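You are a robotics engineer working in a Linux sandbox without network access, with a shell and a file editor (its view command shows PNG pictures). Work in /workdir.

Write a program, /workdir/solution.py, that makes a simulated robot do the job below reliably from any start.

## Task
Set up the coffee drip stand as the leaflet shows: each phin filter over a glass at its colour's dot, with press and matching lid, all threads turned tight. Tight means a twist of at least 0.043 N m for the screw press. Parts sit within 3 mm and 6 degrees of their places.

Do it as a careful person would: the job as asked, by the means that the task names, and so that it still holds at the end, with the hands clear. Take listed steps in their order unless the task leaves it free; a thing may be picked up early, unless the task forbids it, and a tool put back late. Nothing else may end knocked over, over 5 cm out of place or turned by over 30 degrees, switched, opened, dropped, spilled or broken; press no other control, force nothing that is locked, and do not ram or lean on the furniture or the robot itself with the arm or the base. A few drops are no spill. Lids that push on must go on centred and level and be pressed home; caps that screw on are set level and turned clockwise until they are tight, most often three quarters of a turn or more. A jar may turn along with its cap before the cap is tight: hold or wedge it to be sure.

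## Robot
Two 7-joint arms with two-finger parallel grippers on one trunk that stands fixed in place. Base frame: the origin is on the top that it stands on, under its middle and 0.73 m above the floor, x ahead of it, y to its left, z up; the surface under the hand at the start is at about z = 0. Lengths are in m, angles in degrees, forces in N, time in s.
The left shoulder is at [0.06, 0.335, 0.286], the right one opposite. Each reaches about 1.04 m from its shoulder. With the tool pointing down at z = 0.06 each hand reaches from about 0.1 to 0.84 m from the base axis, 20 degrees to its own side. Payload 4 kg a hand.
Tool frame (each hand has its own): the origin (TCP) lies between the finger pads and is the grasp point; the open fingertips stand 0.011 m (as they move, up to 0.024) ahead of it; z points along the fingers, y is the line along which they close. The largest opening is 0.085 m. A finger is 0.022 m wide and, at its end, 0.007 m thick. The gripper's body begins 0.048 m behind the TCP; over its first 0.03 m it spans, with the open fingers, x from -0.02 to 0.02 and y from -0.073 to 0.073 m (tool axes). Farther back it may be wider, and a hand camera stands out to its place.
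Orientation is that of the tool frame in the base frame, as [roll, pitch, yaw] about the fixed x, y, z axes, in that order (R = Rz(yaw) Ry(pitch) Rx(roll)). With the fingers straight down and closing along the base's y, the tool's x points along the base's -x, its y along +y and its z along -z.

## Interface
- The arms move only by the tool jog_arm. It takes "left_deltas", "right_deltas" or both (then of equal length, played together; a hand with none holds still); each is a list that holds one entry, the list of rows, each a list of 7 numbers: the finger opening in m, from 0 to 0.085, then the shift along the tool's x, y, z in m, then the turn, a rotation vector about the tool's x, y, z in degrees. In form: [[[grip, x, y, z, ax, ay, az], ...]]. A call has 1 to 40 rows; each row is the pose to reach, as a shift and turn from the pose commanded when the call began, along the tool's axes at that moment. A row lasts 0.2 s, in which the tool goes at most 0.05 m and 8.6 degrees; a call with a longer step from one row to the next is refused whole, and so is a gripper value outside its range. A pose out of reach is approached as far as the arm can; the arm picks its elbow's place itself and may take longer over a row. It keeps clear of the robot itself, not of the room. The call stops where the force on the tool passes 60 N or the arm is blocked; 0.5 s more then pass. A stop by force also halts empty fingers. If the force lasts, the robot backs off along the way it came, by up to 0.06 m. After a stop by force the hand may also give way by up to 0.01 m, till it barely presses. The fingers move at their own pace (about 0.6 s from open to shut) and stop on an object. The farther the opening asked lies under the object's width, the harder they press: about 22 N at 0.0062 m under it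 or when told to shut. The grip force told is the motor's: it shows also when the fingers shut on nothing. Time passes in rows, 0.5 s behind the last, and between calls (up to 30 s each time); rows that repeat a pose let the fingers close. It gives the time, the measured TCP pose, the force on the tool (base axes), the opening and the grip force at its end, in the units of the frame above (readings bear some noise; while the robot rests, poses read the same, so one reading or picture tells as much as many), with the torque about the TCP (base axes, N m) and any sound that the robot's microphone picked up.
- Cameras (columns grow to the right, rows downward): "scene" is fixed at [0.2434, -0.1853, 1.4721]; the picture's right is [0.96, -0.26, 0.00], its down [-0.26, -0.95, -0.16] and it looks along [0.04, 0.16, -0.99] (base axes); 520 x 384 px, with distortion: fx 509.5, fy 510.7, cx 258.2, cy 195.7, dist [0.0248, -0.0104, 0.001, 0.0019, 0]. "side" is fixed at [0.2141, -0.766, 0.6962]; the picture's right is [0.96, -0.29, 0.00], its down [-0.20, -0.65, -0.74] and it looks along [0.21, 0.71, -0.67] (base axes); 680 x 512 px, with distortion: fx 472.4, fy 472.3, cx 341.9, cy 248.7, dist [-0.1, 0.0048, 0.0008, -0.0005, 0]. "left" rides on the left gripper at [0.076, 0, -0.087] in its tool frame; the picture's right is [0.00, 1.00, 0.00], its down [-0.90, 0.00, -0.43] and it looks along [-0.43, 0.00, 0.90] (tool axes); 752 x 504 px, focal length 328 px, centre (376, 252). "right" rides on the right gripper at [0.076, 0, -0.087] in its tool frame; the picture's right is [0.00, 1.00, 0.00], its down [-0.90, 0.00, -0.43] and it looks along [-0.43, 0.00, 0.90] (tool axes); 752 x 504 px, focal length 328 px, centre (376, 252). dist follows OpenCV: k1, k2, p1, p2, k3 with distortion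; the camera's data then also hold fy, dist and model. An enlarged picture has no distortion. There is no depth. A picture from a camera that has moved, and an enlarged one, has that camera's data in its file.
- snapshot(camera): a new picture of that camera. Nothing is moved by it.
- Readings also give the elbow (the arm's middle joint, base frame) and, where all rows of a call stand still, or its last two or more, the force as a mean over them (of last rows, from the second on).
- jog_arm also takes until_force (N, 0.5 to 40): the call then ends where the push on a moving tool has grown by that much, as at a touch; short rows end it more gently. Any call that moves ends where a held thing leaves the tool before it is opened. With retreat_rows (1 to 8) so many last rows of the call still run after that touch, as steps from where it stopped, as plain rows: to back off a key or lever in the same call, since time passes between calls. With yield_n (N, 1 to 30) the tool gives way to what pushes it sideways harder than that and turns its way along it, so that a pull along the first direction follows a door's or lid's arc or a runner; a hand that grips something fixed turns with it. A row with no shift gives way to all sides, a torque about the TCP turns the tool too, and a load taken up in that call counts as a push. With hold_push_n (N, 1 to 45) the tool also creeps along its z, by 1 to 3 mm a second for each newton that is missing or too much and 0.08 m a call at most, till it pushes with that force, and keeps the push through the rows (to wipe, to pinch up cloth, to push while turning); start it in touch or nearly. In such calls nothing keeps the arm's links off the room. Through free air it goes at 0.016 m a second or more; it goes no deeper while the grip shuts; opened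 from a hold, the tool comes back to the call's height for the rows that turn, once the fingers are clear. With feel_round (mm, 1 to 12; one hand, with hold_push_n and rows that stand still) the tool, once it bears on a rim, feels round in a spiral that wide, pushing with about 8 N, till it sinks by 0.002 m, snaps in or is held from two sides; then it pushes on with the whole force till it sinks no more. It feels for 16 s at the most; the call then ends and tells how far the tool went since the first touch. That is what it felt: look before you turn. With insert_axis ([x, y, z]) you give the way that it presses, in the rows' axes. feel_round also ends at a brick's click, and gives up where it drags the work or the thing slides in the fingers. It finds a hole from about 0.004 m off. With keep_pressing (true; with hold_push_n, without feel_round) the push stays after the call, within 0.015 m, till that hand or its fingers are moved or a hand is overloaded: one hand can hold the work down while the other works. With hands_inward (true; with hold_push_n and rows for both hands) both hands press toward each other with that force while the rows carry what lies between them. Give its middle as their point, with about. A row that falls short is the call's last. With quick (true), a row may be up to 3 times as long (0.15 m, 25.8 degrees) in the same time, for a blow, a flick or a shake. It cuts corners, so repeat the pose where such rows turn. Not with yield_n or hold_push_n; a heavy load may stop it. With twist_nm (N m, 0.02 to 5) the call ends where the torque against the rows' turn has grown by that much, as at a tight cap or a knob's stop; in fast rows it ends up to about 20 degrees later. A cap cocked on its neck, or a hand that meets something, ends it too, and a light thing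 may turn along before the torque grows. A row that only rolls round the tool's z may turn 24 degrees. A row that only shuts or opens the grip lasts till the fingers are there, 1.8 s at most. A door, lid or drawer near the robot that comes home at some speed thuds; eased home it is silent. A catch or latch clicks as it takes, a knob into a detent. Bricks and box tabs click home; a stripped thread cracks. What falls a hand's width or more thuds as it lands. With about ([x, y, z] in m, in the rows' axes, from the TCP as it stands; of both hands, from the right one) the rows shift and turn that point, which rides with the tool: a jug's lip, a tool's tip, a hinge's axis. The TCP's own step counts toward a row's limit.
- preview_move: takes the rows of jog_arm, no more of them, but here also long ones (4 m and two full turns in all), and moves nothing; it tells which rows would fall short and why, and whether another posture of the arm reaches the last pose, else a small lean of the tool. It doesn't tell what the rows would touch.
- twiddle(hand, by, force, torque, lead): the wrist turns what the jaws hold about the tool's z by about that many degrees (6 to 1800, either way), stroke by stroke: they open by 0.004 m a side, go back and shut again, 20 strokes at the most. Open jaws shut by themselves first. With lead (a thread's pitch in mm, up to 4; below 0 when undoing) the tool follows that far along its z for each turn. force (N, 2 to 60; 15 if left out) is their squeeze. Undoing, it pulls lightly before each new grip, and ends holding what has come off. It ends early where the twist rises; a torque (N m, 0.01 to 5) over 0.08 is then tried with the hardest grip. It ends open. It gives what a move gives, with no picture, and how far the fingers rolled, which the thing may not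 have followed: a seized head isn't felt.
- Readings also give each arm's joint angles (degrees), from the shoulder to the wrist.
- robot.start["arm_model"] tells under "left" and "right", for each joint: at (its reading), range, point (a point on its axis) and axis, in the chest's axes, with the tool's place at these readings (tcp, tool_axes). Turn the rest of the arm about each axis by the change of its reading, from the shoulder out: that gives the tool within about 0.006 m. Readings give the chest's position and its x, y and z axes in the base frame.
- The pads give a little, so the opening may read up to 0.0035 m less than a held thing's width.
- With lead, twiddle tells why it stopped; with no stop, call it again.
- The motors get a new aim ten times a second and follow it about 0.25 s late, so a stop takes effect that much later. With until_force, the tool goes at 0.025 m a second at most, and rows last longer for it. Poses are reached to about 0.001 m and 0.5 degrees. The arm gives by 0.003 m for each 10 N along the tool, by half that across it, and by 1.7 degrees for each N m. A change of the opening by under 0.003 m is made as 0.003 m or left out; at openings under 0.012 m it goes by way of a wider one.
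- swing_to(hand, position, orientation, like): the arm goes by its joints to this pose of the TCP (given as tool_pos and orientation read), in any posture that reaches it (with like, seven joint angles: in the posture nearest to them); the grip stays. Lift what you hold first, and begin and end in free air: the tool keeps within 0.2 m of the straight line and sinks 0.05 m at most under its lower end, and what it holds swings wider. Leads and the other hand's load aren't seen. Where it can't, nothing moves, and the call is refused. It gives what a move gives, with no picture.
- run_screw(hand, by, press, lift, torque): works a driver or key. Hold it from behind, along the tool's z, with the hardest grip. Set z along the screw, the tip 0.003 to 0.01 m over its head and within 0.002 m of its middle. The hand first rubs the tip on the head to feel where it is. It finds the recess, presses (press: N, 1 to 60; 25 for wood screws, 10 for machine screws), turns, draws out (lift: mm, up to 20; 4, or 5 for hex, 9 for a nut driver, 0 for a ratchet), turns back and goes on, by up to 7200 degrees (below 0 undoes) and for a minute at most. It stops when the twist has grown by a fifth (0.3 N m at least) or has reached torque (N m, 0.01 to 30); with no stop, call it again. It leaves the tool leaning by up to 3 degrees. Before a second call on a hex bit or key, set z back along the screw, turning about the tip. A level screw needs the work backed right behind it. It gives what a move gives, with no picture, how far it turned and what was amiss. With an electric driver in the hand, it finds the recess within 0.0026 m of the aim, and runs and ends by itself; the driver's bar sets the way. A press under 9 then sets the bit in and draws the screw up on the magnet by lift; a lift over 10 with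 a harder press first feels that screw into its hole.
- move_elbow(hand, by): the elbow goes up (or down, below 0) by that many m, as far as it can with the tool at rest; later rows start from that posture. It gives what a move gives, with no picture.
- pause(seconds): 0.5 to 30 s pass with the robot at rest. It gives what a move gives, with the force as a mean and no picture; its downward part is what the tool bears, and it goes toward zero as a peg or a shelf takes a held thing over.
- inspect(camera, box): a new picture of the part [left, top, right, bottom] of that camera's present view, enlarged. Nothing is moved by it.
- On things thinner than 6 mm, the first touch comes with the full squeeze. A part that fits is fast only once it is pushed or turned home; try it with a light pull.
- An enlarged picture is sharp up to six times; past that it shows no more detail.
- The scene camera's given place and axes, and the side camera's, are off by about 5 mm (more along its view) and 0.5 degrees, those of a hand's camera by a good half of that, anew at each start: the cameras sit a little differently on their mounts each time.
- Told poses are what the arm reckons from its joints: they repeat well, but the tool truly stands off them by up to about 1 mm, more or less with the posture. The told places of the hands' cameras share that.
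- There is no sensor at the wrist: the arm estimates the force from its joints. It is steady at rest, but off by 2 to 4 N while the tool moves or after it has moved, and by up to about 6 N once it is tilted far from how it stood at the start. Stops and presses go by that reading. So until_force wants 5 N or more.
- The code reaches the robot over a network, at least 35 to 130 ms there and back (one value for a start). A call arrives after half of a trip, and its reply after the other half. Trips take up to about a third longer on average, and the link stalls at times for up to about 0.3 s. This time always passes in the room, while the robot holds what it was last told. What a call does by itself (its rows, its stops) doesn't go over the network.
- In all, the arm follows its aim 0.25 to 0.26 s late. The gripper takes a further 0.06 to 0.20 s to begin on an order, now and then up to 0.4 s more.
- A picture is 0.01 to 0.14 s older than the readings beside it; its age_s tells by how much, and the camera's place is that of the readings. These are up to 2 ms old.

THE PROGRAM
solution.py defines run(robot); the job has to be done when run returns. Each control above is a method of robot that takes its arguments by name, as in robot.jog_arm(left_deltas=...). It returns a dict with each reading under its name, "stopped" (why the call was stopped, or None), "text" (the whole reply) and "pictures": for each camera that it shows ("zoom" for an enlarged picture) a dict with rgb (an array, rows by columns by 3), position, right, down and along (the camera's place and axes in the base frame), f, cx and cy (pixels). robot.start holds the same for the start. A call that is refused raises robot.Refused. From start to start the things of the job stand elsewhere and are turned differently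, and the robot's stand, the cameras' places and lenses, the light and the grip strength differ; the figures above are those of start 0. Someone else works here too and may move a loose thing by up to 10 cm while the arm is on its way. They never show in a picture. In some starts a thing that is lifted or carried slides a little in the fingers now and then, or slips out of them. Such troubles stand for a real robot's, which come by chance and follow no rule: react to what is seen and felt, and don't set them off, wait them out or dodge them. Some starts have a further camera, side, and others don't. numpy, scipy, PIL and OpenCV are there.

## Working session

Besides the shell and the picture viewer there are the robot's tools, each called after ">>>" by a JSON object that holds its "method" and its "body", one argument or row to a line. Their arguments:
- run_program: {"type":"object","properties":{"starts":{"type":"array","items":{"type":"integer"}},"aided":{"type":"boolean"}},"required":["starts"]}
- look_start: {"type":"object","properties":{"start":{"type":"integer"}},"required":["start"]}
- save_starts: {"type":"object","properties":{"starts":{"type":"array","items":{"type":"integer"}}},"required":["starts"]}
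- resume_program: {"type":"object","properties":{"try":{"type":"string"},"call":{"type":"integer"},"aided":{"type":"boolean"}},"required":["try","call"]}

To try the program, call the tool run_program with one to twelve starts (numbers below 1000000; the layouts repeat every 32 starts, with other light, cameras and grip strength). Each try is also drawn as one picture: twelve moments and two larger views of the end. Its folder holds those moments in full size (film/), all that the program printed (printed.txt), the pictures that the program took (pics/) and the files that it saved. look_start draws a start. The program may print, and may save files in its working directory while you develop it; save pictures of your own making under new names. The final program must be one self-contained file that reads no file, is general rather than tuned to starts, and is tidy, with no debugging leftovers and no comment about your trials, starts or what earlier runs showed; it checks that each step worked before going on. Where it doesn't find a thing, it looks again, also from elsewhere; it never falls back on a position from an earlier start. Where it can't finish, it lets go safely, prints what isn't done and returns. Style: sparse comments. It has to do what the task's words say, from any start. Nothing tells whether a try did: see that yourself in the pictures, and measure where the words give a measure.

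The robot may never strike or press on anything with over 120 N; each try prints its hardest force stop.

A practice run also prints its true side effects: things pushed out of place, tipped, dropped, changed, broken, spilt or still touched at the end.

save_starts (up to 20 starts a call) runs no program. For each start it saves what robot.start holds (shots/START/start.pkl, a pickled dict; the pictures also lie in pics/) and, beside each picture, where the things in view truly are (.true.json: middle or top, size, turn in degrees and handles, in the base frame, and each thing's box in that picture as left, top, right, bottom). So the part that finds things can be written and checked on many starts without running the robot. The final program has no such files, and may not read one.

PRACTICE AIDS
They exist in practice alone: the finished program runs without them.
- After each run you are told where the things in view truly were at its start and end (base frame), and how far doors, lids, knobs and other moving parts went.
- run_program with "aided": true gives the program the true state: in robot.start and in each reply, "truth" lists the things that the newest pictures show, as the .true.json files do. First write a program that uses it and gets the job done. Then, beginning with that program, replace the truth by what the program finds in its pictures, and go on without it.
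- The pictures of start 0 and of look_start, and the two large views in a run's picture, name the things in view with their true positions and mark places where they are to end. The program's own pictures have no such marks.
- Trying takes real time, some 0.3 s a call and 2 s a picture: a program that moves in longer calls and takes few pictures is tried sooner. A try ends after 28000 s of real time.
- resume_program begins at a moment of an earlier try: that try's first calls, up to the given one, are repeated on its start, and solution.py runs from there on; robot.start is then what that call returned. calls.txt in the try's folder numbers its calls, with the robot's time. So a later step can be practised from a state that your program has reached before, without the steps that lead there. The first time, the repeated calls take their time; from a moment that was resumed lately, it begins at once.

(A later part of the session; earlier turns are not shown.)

View /workdir/v/a.png

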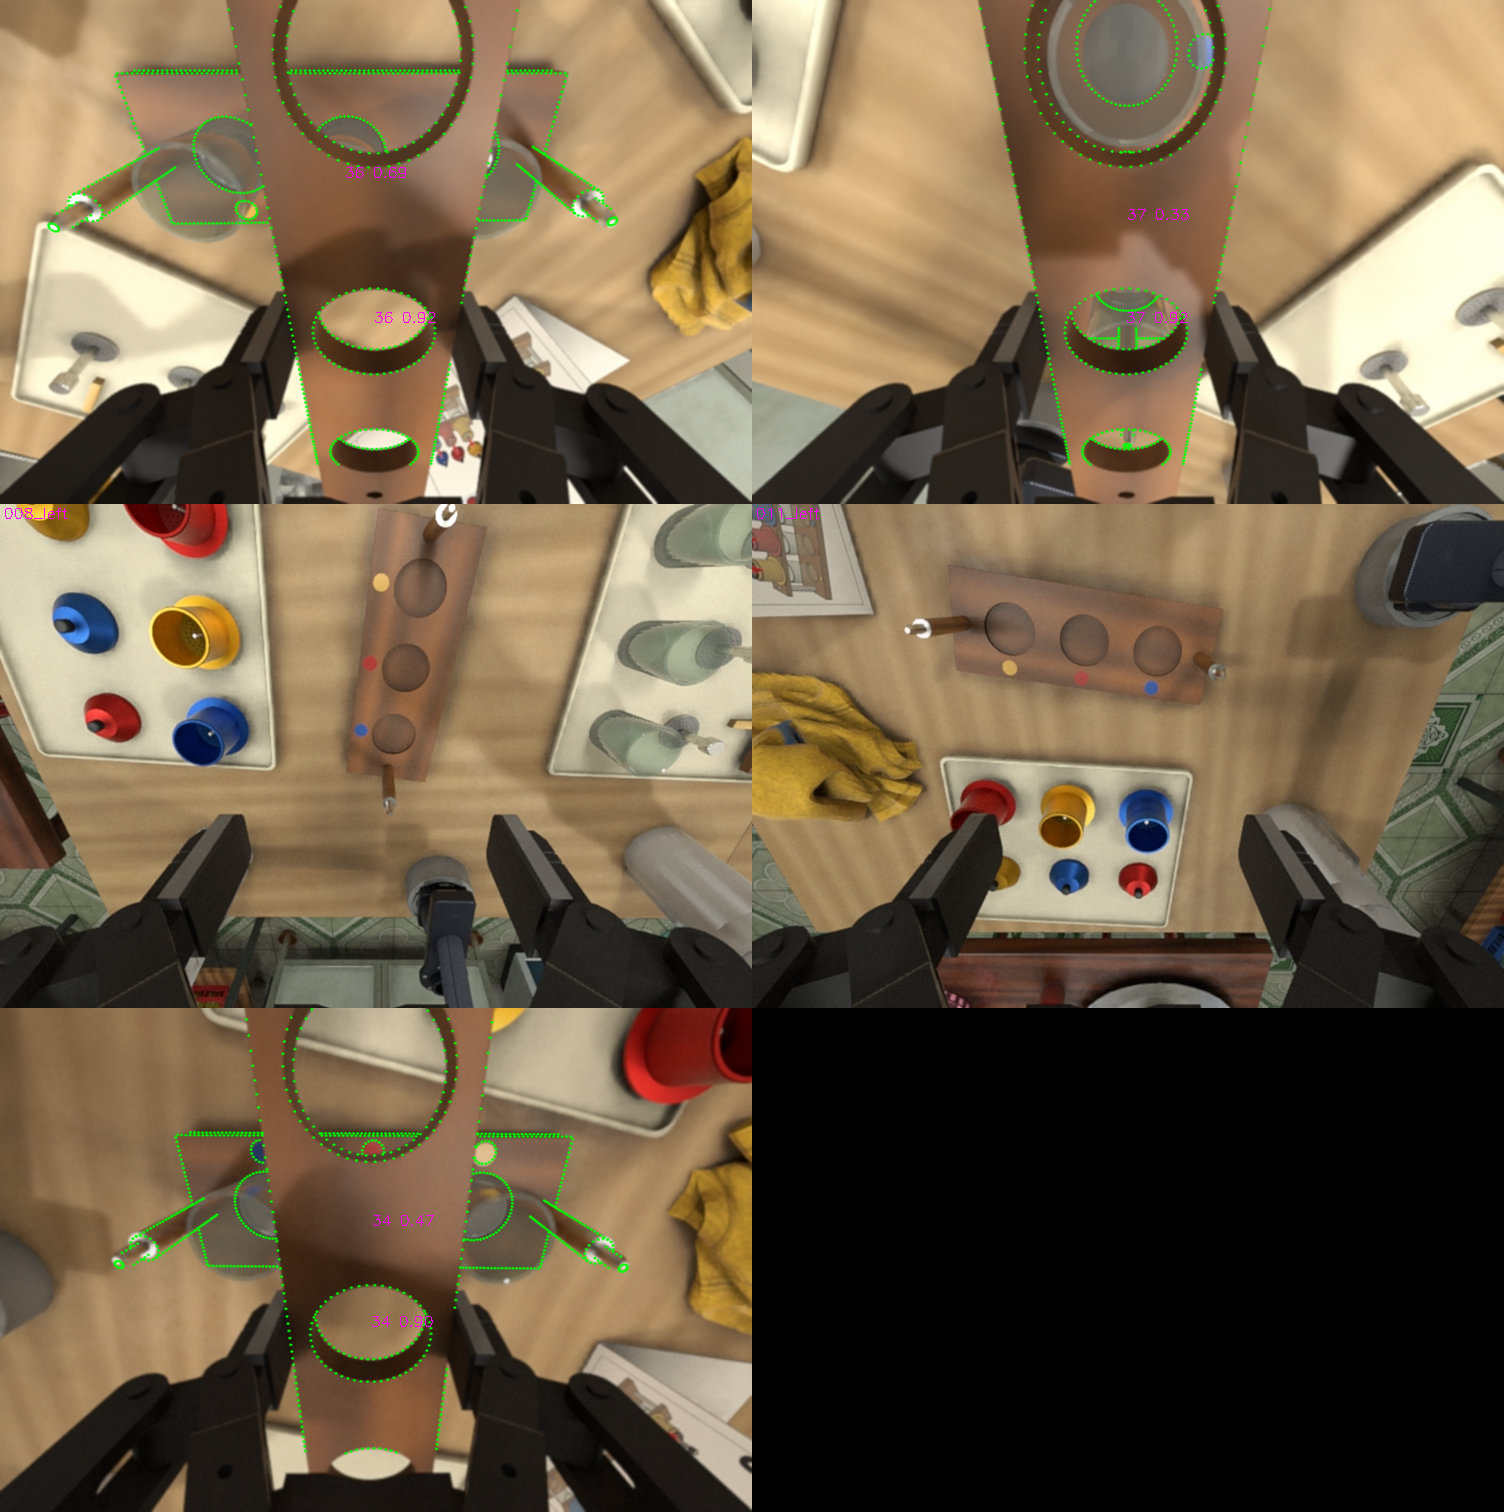

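```bash
cd /workdir; wc -l src/*.py; cat src/a_geometry.py
```

```text
  242 src/a_geometry.py
  198 src/b_vision.py
  152 src/c_hand.py
  415 src/d_job.py
   18 src/x_log.py
   19 src/y_res.py
   32 src/z_exp1.py
   27 src/z_exp2.py
   25 src/z_exp3.py
   22 src/z_exp4.py
    4 src/z_noscrew.py
 1154 total
"""Sets up the phin coffee drip stand in the leaflet's order: glasses, shelf, phins, presses, lids.

Things are found by fitting models of their edges to the pictures of the hand cameras.
"""
from functools import cached_property

import cv2
import numpy as np
from scipy import ndimage
from scipy.spatial.transform import Rotation

MM = 0.001
DEG = np.pi / 180
UP = np.array([0.0, 0.0, 1.0])


class Trouble(Exception):
    """A step didn't work."""


def unit(v):
    return v / np.maximum(np.linalg.norm(v, axis=-1, keepdims=True), 1e-12)


def turn(vector):
    return Rotation.from_rotvec(vector).as_matrix()


def rotvec(matrix):
    return Rotation.from_matrix(matrix).as_rotvec()


def spin(angle):
    return turn(angle * UP)


def wrap(angle):
    return (angle + np.pi) % (2 * np.pi) - np.pi


def swing(a, b):
    """The shortest turn that takes direction a to b, as a rotation vector."""
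    axis = np.cross(a, b)
    return unit(axis) * np.arctan2(np.linalg.norm(axis), a @ b)


class Pose:
    def __init__(self, p=(0, 0, 0), R=np.eye(3)):
        self.p, self.R = np.array(p, float), np.array(R, float)

    def __matmul__(self, other):
        return Pose(self.to_world(other.p), self.R @ other.R)

    def inv(self):
        return Pose(-self.p @ self.R, self.R.T)

    def to_world(self, points):
        return np.asarray(points) @ self.R.T + self.p

    def to_local(self, points):
        return (np.asarray(points) - self.p) @ self.R

    def raised(self, height):
        return Pose(self.p + height * UP, self.R)

    @property
    def axis(self):
        return self.R[:, 2]

    @property
    def tilt(self):
        return np.arccos(np.clip(self.R[2, 2], -1, 1))


# Edges are rows of a point and its tangent.

def ring(radius, z, x=0.0, y=0.0):
    n = int(np.clip(radius / MM * 2.5, 12, 64))
    a = (np.arange(n) + 0.5) * 2 * np.pi / n
    return np.c_[x + radius * np.cos(a), y + radius * np.sin(a), np.full(n, z), -np.sin(a), np.cos(a), np.zeros(n)]


def line(a, b):
    a, b = np.array(a, float), np.array(b, float)
    n = max(2, int(np.linalg.norm(b - a) / (3 * MM)))
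    return np.c_[a + np.outer((np.arange(n) + 0.5) / n, b - a), np.tile(unit(b - a), (n, 1))]


class Lathe:
    """A solid of revolution, by its (radius, height) profile in mm.

    rings: the corners of the profile that show as circles; walls: its pieces that show as outlines.
    """

    def __init__(self, profile, rings, walls, x=0.0):
        self.profile, self.at = np.array(profile) * MM, np.array([x, 0, 0])
        self.rings = np.vstack([ring(*self.profile[i]) for i in rings])
        self.walls = walls

    def edges(self, eye):
        eye, found = eye - self.at, [self.rings]
        for i in self.walls:
            (r0, z0), (r1, z1) = self.profile[i:i + 2]
            c = (r0 + (r1 - r0) * (eye[2] - z0) / (z1 - z0)) / max(np.hypot(*eye[:2]), 1e-6)
            if abs(c) < 0.9:
                for a in np.arctan2(eye[1], eye[0]) + np.arccos(c) * np.array([1, -1]):
                    found.append(line((r0 * np.cos(a), r0 * np.sin(a), z0), (r1 * np.cos(a), r1 * np.sin(a), z1)))
        return np.vstack(found) + np.r_[self.at, 0, 0, 0]

    def hides(self, points, eye):
        p, d = (points - self.at)[:, None], unit(eye - points)[:, None]
        (r0, z0), (r1, z1) = self.profile[:-1].T, self.profile[1:].T
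        dz = np.where(z1 == z0, 0.01 * MM, z1 - z0)
        k = (r1 - r0) / dz
        r, dr = r0 + k * (p[..., 2] - z0), k * d[..., 2]
        a = d[..., 0] ** 2 + d[..., 1] ** 2 - dr ** 2 + 1e-12
        b = p[..., 0] * d[..., 0] + p[..., 1] * d[..., 1] - r * dr
        disc = b * b - a * (p[..., 0] ** 2 + p[..., 1] ** 2 - r * r)
        t = (np.array([1, -1])[:, None, None] * np.sqrt(np.abs(disc)) - b) / a
        s = (p[..., 2] + t * d[..., 2] - z0) / dz
        return ((disc > 0) & (t > 0.4 * MM) & (s >= 0) & (s <= 1)).any(axis=(0, 2))

    def gap(self, points):
        p = (points - self.at)[..., None, :]
        (r0, z0), (r1, z1) = self.profile[:-1].T, self.profile[1:].T
        out = np.hypot(p[..., 0], p[..., 1]) - np.maximum(r0, r1)
        over = np.abs(p[..., 2] - (z0 + z1) / 2) - np.abs(z1 - z0) / 2
        return np.hypot(np.maximum(out, 0), np.maximum(over, 0)).min(axis=-1)


class Block:
    """A box between two corners in mm, with round holes (x, radius) through it and flat marks on top."""

    def __init__(self, low, high, holes=(), marks=()):
        self.low, self.high = np.minimum(low, high) * MM, np.maximum(low, high) * MM
        self.holes, self.marks = np.array(holes) * MM, np.array(marks) * MM

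    @cached_property
    def outline(self):
        (x0, y0, z0), (x1, y1, z1) = self.low, self.high
        corners = [(x0, y0), (x1, y0), (x1, y1), (x0, y1)]
        found = [line((*corners[i - 1], z), (*corners[i], z)) for i in range(4) for z in (z0, z1)]
        found += [ring(r, z, x) for x, r in self.holes for z in (z0, z1)]
        return np.vstack(found + [ring(r, z1, x, y) for x, y, r in self.marks])

    def edges(self, eye):
        return self.outline

    def hides(self, points, eye):
        d = unit(eye - points) + 1e-12
        t = np.stack([(self.low - points) / d, (self.high - points) / d])
        enter, leave = np.maximum(t.min(axis=0).max(axis=1), 0), t.max(axis=0).min(axis=1)
        hidden = leave > enter + 0.2 * MM
        for x, r in self.holes:
            ends = points + np.stack([enter, leave])[..., None] * d
            hidden &= np.hypot(ends[..., 0] - x, ends[..., 1]).max(axis=0) > r + 0.01 * MM
        return hidden

    def gap(self, points):
        return np.linalg.norm(points - np.clip(points, self.low, self.high), axis=-1)

    def skin(self):
        """Points all over the box's faces."""
        grid = [np.linspace(a, b, int((b - a) / 0.012) + 2) for a, b in zip(self.low, self.high)]
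        points = np.stack(np.meshgrid(*grid), axis=-1).reshape(-1, 3)
        return points[(np.isclose(points, self.low) | np.isclose(points, self.high)).any(axis=1)]


class Shape:
    """size: half length and height; grip: the width gripped and the height that the fingertips go down to."""

    def __init__(self, name, solids, size=(0, 0), grip=(0, 0), paint=None):
        self.name, self.solids, self.paint = name, solids, paint
        self.radius, self.height = np.array(size) * MM
        self.width, self.tips = np.array(grip) * MM
        self.round = isinstance(solids[0], Lathe)


class Thing:
    def __init__(self, shape, pose, colour=None):
        self.shape, self.pose, self.colour, self.quality = shape, pose, colour, 0.0

    def __str__(self):
        return f'{self.colour or ""} {self.shape.name}'.strip()

    @property
    def middle(self):
        return self.pose.to_world(UP * self.shape.height / 2)

    def hides(self, points, eye):
        points, eye = self.pose.to_local(points), self.pose.to_local(eye)
        return np.any([s.hides(points, eye) for s in self.shape.solids], axis=0)

    def gap(self, points):
        points = self.pose.to_local(points)
        return np.min([s.gap(points) for s in self.shape.solids], axis=0)

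    def edges(self, eye, others=()):
        """Points and tangents of the edges that can be seen from eye."""
        edges = np.vstack([s.edges(self.pose.to_local(eye)) for s in self.shape.solids])
        points, tangents = self.pose.to_world(edges[:, :3]), edges[:, 3:] @ self.pose.R.T
        for thing in (self, *(other for other in others if other.shape is not GLASS)):
            seen = ~thing.hides(points, eye)
            points, tangents = points[seen], tangents[seen]
        return points, tangents


PITCH, DOT_Y, BASE_TOP, POST_X = 80 * MM, -41 * MM, 18 * MM, 126 * MM
STAND = Shape('stand', [
    Block((-140, -52, 0), (140, 52, 18), marks=[(x, y, r) for x in (-80, 0, 80) for y, r in ((0, 26.8), (-41, 7.9))]),
    *(Lathe([(7.5, 18), (7.5, 98), (3.9, 98), (3.9, 113), (2, 118), (0, 118)], [1, 4], [0, 2], x)
      for x in (-POST_X, POST_X))], (150, 118))
SHELF = Shape('shelf', [Block((-140, -28, 0), (140, 28, 12), [(-126, 4.7), (-80, 20.9), (0, 20.9), (80, 20.9), (126, 4.7)])],
              (143, 12), (56, 0.5))
GLASS = Shape('glass', [Lathe([(0, 1), (25.3, 1), (28.9, 71.5), (25.9, 71.5)], [1, 2, 3], [1])],
              (29, 72), (57, 41))
PHIN = Shape('phin', [Lathe([(0, 0), (19.5, 0), (19.5, 8), (37, 8), (37, 10.3), (27.1, 13.7), (27.1, 59), (27.5, 60.4),
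                             (26.7, 62), (24.6, 62), (24.5, 14.3), (0, 14.3)], [3, 4, 5, 7, 8, 9, 10], [5])],
             (37, 62), (55, 30), paint=(26, 60))
PRESS = Shape('press', [Lathe([(0, 0), (22.7, 0), (22.7, 3), (5.5, 3), (5.5, 39.4), (9.1, 39.4), (9.1, 51), (8, 52), (0, 52)],
                              [1, 2, 3, 5, 6, 7], [3, 5])], (23, 52), (18, 41))
LID = Shape('lid', [Lathe([(0, 0), (31, 0), (31, 7.8), (17.5, 23.7), (7, 23.7), (7, 35), (5.5, 37), (0, 37)],
                          [1, 2, 3, 5], [2, 4])], (31, 37), (14, 26), paint=(21, 20))


def fingertip(opening):
    """How far the fingertips stand ahead of the TCP: they swing on links."""
    return 0.024 - 0.057 + np.sqrt(0.057 ** 2 - max(opening / 2 - 0.005, 0) ** 2)


def gripper(opening):
    half, tip = opening / 2 / MM, fingertip(opening) / MM
    blocks = [Block((-20, -60 - half / 3, -90), (20, 60 + half / 3, -48))]
    for side in (-1, 1):
        blocks += [Block((-11.5, side * half, tip - 38), (11.5, side * (half + 7), tip)),
                   Block((-10, side * (half + 7), tip - 38), (10, side * (half + 12.5), tip - 5)),
                   Block((-15, side * half, -48), (15, side * (half + 33), tip - 39))]
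    return Shape('gripper', blocks)


CAMERA = Pose((0.076, 0, -0.087), np.array([(0, 1, 0), (-0.9026, 0, -0.4305), (-0.4305, 0, 0.9026)]).T)
WRIST = np.vstack([Block((-54, -38, -170), (40, 38, -84)).skin(), Block((40, -16, -170), (99, 16, -82)).skin()])
```

```bash
cd /workdir; cat src/b_vision.py
```

```text
HUES = {'red': 355, 'gold': 42, 'blue': 218}
BINS = 12


class View:
    def __init__(self, picture, mount, fingers):
        u, _, vt = np.linalg.svd(np.array([picture['right'], picture['down'], picture['along']]).T)
        self.told = Pose(picture['position'], u @ vt)
        self.pose, self.fingers = self.told @ mount, fingers
        self.f, self.centre = picture['f'], np.array([picture['cx'], picture['cy']]) - 0.5
        self.rgb = cv2.GaussianBlur(picture['rgb'].astype(np.float32), (0, 0), 0.8)
        self.size = np.array(self.rgb.shape[1::-1])

    def project(self, points):
        d = self.pose.to_local(points)
        return self.centre + self.f * d[..., :2] / np.maximum(d[..., 2:], MM)

    def on_level(self, uv, z):
        rays = np.c_[(uv - self.centre) / self.f, np.ones(len(uv))] @ self.pose.R.T
        return self.pose.p + rays * (z - self.pose.p[2]) / np.minimum(rays[:, 2:], -1e-3)

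    def inside(self, uv):
        return ((uv > 3) & (uv < self.size - 4)).all(axis=-1)

    def shows(self, points):
        return self.inside(self.project(points)) & ~self.fingers.hides(points, self.pose.p)

    def scale(self, point):
        """Pixels per metre at a point."""
        return self.f / max(self.pose.to_local(point)[2], 0.05)

    def sample(self, uv):
        uv = uv.astype(np.float32)
        return cv2.remap(self.rgb, uv[..., 0], uv[..., 1], cv2.INTER_LINEAR, borderMode=cv2.BORDER_REPLICATE)

    def normals(self, points, tangents):
        uv = self.project(points)
        return uv, unit(self.project(points + 0.1 * MM * tangents) - uv)[..., ::-1] * [1, -1]

    def crossings(self, uv, normals, reach):
        """Offsets and strengths of the picture's edges along each normal."""
        steps = np.arange(-reach - 2, reach + 3)
        path, side = uv[:, None] + steps[:, None] * normals[:, None], normals[:, None, ::-1] * [1, -1]
        before, on, after = (self.sample(path + k * side) for k in (-1.5, 0, 1.5))
        colour = (before + on + after) / 3
        slope = np.linalg.norm(colour[:, 2:] - colour[:, :-2], axis=2) / 2
        askew = np.linalg.norm(after - before, axis=2)[:, 2:-2] / 3
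        a, b, c = slope[:, :-2], slope[:, 1:-1], slope[:, 2:]
        peak = (b > a) & (b >= c)
        offsets = steps[2:-2] + peak * (a - c) / np.minimum(2 * (a - 2 * b + c), -1e-6)
        return offsets, peak * b ** 2 / (b ** 2 + 16 + (3 * askew) ** 2)

    @cached_property
    def edge_maps(self):
        """For each direction, how much more edge there is near each pixel than in the other directions."""
        gx, gy = (cv2.Sobel(self.rgb, -1, *order) / 8 for order in ((1, 0), (0, 1)))
        c, s = (cv2.GaussianBlur(m.sum(axis=2), (0, 0), 0.7) for m in (gx * gx - gy * gy, 2 * gx * gy))
        power, angle = np.hypot(c, s), np.arctan2(s, c)
        maps = [power / (power + 16) * np.exp(4 * (np.cos(angle - 2 * np.pi * k / BINS) - 1)) for k in range(BINS)]
        maps = np.array([cv2.GaussianBlur(cv2.dilate(m.astype(np.float32), np.ones((3, 3))), (0, 0), 0.8) for m in maps])
        maps -= maps.mean(axis=0)
        maps[:, [0, -1]] = maps[:, :, [0, -1]] = 0
        return maps

    def match(self, points, tangents, shifts):
        """A rough score for each shift of a set of edges."""
        normals = self.normals(points + shifts.mean(axis=0), tangents)[1]
        bins = np.round(np.arctan2(normals[:, 1], normals[:, 0]) / np.pi * BINS).astype(int) % BINS
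        uv = np.clip(np.round(self.project(points + shifts[:, None])), 0, self.size - 1).astype(int)
        return self.edge_maps[bins, uv[..., 1], uv[..., 0]].sum(axis=1) / max(len(points), 1)

    def colour(self, points):
        """The name of the paint that most of the points show, or None."""
        points = points[self.shows(points)]
        if len(points) < 4:
            return None
        hue, saturation, _ = cv2.cvtColor(self.sample(self.project(points)[None]) / 255, cv2.COLOR_RGB2HSV)[0].T
        votes = {name: np.mean((np.abs((hue - h + 180) % 360 - 180) < 22) & (saturation > 0.2)) for name, h in HUES.items()}
        best = max(votes, key=votes.get)
        return best if votes[best] > 0.5 else None


def freedom(across, up, tilt, yaw=0.0):
    """How far a pose may be off, along and about the thing's own axes, from mm and degrees."""
    return np.r_[np.broadcast_to(across, 2) * MM, up * MM, np.broadcast_to(tilt, 2) * DEG, yaw * DEG] + 1e-7


def fit(views, thing, free, reach, others=(), mount=None):
    """Moves thing.pose to where its edges meet those in the views, up to reach away.

    Returns the share of its edges that are then met. A camera mount, if given, is fitted as well.
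    """
    prior = np.r_[free, freedom(6, 6, 0.8, 0.8) if mount else np.full(6, 1e-9)]
    pivot, total = Pose(UP * thing.shape.tips), np.zeros(12)
    scale = max(view.scale(thing.middle) for view in views)
    first, sharp = max(reach * scale, 4), max(0.8, 0.2 * MM * scale)
    for span in np.ceil(np.geomspace(first, 4 * sharp, 4)).astype(int):
        frame, rows, wanted = thing.pose @ pivot, [], 0
        for view in views:
            points, tangents = thing.edges(view.pose.p, [view.fingers, *others])
            uv, normals = view.normals(points, tangents)
            ok = view.inside(uv)
            wanted += 0.25 * len(thing.edges(view.pose.p)[0])
            if ok.any():
                d, q, normals = view.pose.to_local(points[ok]), frame.to_local(points[ok]), normals[ok]
                g = view.f / d[:, 2:] * np.c_[normals, -(normals * d[:, :2]).sum(axis=1) / d[:, 2]]
                h = g @ view.pose.R.T @ frame.R
                rows.append((np.c_[h, np.cross(q, h), -g, -np.cross(d, g)], *view.crossings(uv[ok], normals, span)))
        if not rows:
            return 0.0
        jacobian, offsets, strengths = map(np.vstack, zip(*rows))
        step = np.zeros(12)
        for blur in np.geomspace(span / 2, max(sharp, span / 8), 8):
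            pull = strengths * np.exp(-0.5 * ((offsets - (jacobian @ step)[:, None]) / blur) ** 2)
            mass = pull.sum(axis=1) + 1e-9
            weighted = jacobian.T * mass / (mass + 0.15) / (2 * blur) ** 2
            step = np.linalg.solve(weighted @ jacobian + np.diag(prior ** -2),
                                   weighted @ ((pull * offsets).sum(axis=1) / mass) - total / prior ** 2)
        total += step
        thing.pose = frame @ Pose(step[:3], turn(step[3:6])) @ pivot.inv()
        if mount:
            mount.p, mount.R = mount.to_world(step[6:9]), mount.R @ turn(step[9:])
            for view in views:
                view.pose = view.told @ mount
    met = np.abs(offsets - (jacobian @ step)[:, None]) < 1.5 * sharp
    return np.minimum(2 * (strengths * met).max(axis=1), 1).sum() / max(len(met), wanted)


def scan(view, edges_at, z, count):
    """The places on level z at which a set of edges matches best. edges_at(place) gives them, seen from there."""
    step, n = 2 / view.scale(view.on_level(view.centre[None], z)[0]), 30
    xs, ys = np.arange(0.0, 0.7, step * n), np.arange(-0.65, 0.65, step * n)
    cells = (np.arange(n) - (n - 1) / 2) * step
    shifts = np.stack(np.meshgrid(cells, cells, 0, indexing='ij'), axis=-1).reshape(-1, 3)
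    scores, places = np.zeros((len(xs), n, len(ys), n)), np.zeros((len(xs), n, len(ys), n, 3))
    for i, j in np.ndindex(len(xs), len(ys)):
        place = np.array([xs[i], ys[j], z])
        places[i, :, j] = (place + shifts).reshape(n, n, 3)
        seen = view.shows(place + shifts)
        if seen.any():
            scores[i, :, j] = (seen * view.match(*edges_at(place), shifts)).reshape(n, n)
    scores = scores.reshape(len(xs) * n, -1)
    peaks = np.flatnonzero((scores == ndimage.maximum_filter(scores, 7)) & (scores > 0.08))
    return places.reshape(-1, 3)[peaks[np.argsort(-scores.ravel()[peaks])][:count]]


def rows_of_rings(view, shape, radius, z, y):
    """Poses of a board, from pairs of its three rings."""
    def circle(place):
        edges = ring(radius, 0)
        return edges[:, :3] + place, edges[:, 3:]

    places, poses = scan(view, circle, z, 24), []
    for i, j in np.ndindex(len(places), len(places)):
        along = places[j] - places[i]
        for first, steps in ((-1, 1), (0, 1), (-1, 2)):
            if abs(np.linalg.norm(along) - steps * PITCH) < 4 * MM * steps:
                pair = Pose((places[i] + places[j]) / 2, spin(np.arctan2(along[1], along[0])))
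                poses.append(pair @ Pose((-(first + steps / 2) * PITCH, -y, -shape.solids[0].high[2])))
    return sorted(poses, key=lambda p: -view.match(*Thing(shape, p).edges(view.pose.p), np.zeros((1, 3)))[0])[:8]


def read_colour(view, thing):
    edges = ring(*np.array(thing.shape.paint) * MM)
    return view.colour(thing.pose.to_world(edges[:, :3]))


def candidates(view, shape):
    if shape is STAND:
        return rows_of_rings(view, shape, 8 * MM, BASE_TOP, DOT_Y)
    if shape is SHELF:
        return rows_of_rings(view, shape, 21 * MM, 23 * MM, 0)
    return [Pose(p) for p in scan(view, lambda p: Thing(shape, Pose(p)).edges(view.pose.p), 4 * MM, 10)]


def detect(views, shape, others=()):
    """Things of a shape that stand upright in two views or more, the best match first."""
    free = {STAND: freedom(4, 5, 0.7, 3), SHELF: freedom(6, 8, (8, 4), 3)}.get(shape, freedom(3, 4, 3))
    found = []
    for view in views:
        for pose in candidates(view, shape):
            thing = Thing(shape, pose)
            known = [*others, *(t for t in found if t.quality > 0.7)]
            if any(other.gap(thing.middle) == 0 for other in known) or sum(v.shows(thing.middle[None])[0] for v in views) < 2:
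                continue
            fit([view], thing, free * [1, 1, 0.1, 1, 1, 1], 4 * MM if shape.round else 8 * MM, others)
            thing.quality = fit(views, thing, free, 6 * MM, others)
            thing.colour = read_colour(view, thing) if shape.paint else None
            if thing.quality > (0.5 if shape in (GLASS, PRESS) else 0.66) and (thing.colour or not shape.paint):
                found.append(thing)
    kept = []
    for thing in sorted(found, key=lambda t: -t.quality):
        rivals = kept + [other for other in others if shape.round and other.shape.round]
        if all(np.linalg.norm(thing.middle - other.middle) > 1.2 * shape.radius for other in rivals):
            kept.append(thing)
    return kept
```

```bash
cd /workdir; cat src/c_hand.py
```

```text
FLIP = np.diag([-1.0, 1, -1])
TOOL_LENGTH, SHORTEST, LONGEST = 0.31, 0.258, 0.715
MAST = np.array([0.02, 0.0])


def pointing_down(yaw, lean=0.0):
    """A tool orientation. The camera looks toward yaw, and the wrist leans to the camera's side."""
    return spin(yaw) @ turn([0, -lean, 0]) @ FLIP


class Hand:
    def __init__(self, robot, name):
        self.robot, self.name, self.side = robot, name, 1 if name == 'left' else -1
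        self.shoulder = np.add(robot.start['chest position'], robot.start['arm_model'][name]['point'][1])
        self.mount = Pose()
        self.load = self.held = None
        self.parked = False
        self.note(robot.start)
        self.grip = min(self.opening, 0.085)

    def note(self, reply):
        key = self.name + '_'
        self.pose = Pose(reply[key + 'tool_pos'],
                         Rotation.from_euler('xyz', reply[key + 'orientation'], degrees=True).as_matrix())
        self.opening, self.joints = reply[key + 'gripper_width'], np.array(reply[key + 'joint angles']) * DEG
        self.force = np.array(reply[key + 'force'])
        self.reply = reply  #D
        if self.load:
            self.load.pose = self.pose @ self.held
        return reply['stopped']

    def wrist(self, pose):
        return pose.p - TOOL_LENGTH * pose.axis - self.shoulder

    def bearing(self, pose):
        x, y, _ = self.wrist(pose)
        return np.arctan2(y, x)

    def roll(self, pose):
        """About how far the last joint is from the middle of its range."""
        level = turn(swing(pose.axis, -UP)) @ pose.R
        return wrap(np.arctan2(level[1, 0], level[0, 0]) - self.bearing(pose))

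    def upright(self, place, roll=0.0):
        return Pose(place, pointing_down(self.bearing(Pose(place, FLIP)) + np.pi + roll))

    def margin(self, pose):
        """How far a pose lies within the arm's reach, with the arm clear of the mast."""
        wrist, mast = self.wrist(pose), MAST - self.shoulder[:2]
        nearest = wrist[:2] * np.clip(mast @ wrist[:2] / (wrist[:2] @ wrist[:2]), 0, 1)
        length = np.linalg.norm(wrist)
        return min(length - SHORTEST, LONGEST - length, np.linalg.norm(nearest - mast) - 0.12)

    def reaches(self, pose):
        return pose.axis[2] < -0.5 and self.margin(pose) > 0 and abs(self.roll(pose)) < 120 * DEG

    def play(self, rows, **options):
        """Runs rows of jog_arm and returns why they stopped, if they did."""
        self.parked = False
        stopped = self.note(self.robot.jog_arm(**{self.name + '_deltas': [np.array(rows).tolist()]}, **options))
        if stopped and 'until_force' not in options: log('STOP', stopped, self.opening, self.pose.p, self.reply['text'][-200:] if 0 else self.reply.get('sound'))  #D
        if self.load and self.opening < self.load.shape.width - 7 * MM:
            raise Trouble(f'the {self.load} slipped out of the fingers')
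        return stopped

    def jog(self, poses, **options):
        for i in range(0, len(poses), 40):
            steps = [self.pose.inv() @ pose for pose in poses[i:i + 40]]
            stopped = self.play([np.r_[self.grip, s.p, rotvec(s.R) / DEG] for s in steps], **options)
            if stopped:
                return stopped
        return None

    def route(self, *goals, step=0.045):
        """Poses through the goals, turning the way round that the last joint allows."""
        last_joint = -self.side * self.joints[6]
        a, roll, poses = self.pose, last_joint + wrap(self.roll(self.pose) - last_joint), []
        for b in goals:
            lean_a, lean_b = swing(-UP, a.axis), swing(-UP, b.axis)
            yaw_a, yaw_b = roll + self.bearing(a) + np.pi, self.roll(b) + self.bearing(b) + np.pi
            turning = abs(yaw_b - yaw_a) + np.linalg.norm(lean_b - lean_a)
            n = int(max(np.linalg.norm(b.p - a.p) / step, turning / (8.3 * DEG))) + 1
            for t in np.arange(1, n + 1) / n:
                poses.append(Pose(a.p + t * (b.p - a.p),
                                  turn(lean_a + t * (lean_b - lean_a)) @ pointing_down(yaw_a + t * (yaw_b - yaw_a))))
            a, roll = b, self.roll(b)
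        return poses

    def move(self, *goals, step=0.045):
        for _ in range(2):
            stopped = self.jog(self.route(*goals, step=step))
            if stopped:
                raise Trouble(f'the {self.name} arm stopped: {stopped}')
            goals, off = goals[-1:], goals[-1].inv() @ self.pose
            if np.linalg.norm(off.p) < 3 * MM and np.linalg.norm(rotvec(off.R)) < 1.5 * DEG:
                return
            log('short', off.p / MM, rotvec(off.R) / DEG, self.joints / DEG, self.reply['text'][-300:])  #D
        raise Trouble(f'the {self.name} arm fell short')

    def settle(self, goal):
        """Moves, and takes out what is left of the move's error."""
        self.move(goal)
        for _ in range(3):
            off = goal.inv() @ self.pose
            if np.linalg.norm(off.p[:2]) < 0.3 * MM and np.linalg.norm(rotvec(off.R)) < 0.25 * DEG:
                return
            self.jog(self.route(goal))

    def feel(self, goal, step, force=7):
        """Goes toward the goal; true if it touched something on the way."""
        return bool(self.jog(self.route(goal, step=step), until_force=force))

    def set_grip(self, opening):
        self.grip = float(np.clip(opening, 0, 0.085))
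        self.play([[self.grip, 0, 0, 0, 0, 0, 0]])

    def rise(self, level):
        if self.pose.p[2] < level - 3 * MM:
            self.move(self.pose.raised(level - self.pose.p[2]))

    def park(self):
        """Goes out to its own side, in a posture with room for every joint."""
        if not self.parked:
            self.rise(0.32)
            place = Pose((0.3, self.side * 0.5, 0.32), FLIP)
            bearing = self.bearing(place) / DEG
            try:
                self.note(self.robot.swing_to(hand=self.name, position=place.p.tolist(), orientation=[180, 0, bearing],
                                              like=[-self.side * bearing, 0, 0, 110, 0, 70, 0]))
            except self.robot.Refused:
                self.move(self.upright(place.p))
            self.parked = True

    def look(self, *things):
        """A picture, enlarged to show the things if some are given."""
        picture = None
        if things:
            camera = self.pose @ CAMERA @ self.mount
            d = camera.to_local(np.vstack([thing.edges(camera.p)[0] for thing in things]))
            whole = self.robot.start['pictures'][self.name]
            size = np.array(whole['rgb'].shape[1::-1])
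            uv = np.clip((whole['cx'], whole['cy']) + whole['f'] * d[:, :2] / np.maximum(d[:, 2:], 0.02), 0, size)
            part = size * max(((np.ptp(uv, axis=0) + 60) / size).max(), 0.3)
            if part[0] < 0.9 * size[0]:
                corner = np.clip((uv.min(axis=0) + uv.max(axis=0) - part) / 2, 0, size - part)
                box = np.r_[corner, corner + part].astype(int).tolist()
                picture = self.robot.inspect(camera=self.name, box=box)['pictures']['zoom']
        picture = picture or self.robot.snapshot(camera=self.name)['pictures'][self.name]
        COUNT[0] += 1  #D
        return View(picture, self.mount, Thing(gripper(self.opening), self.pose))
```

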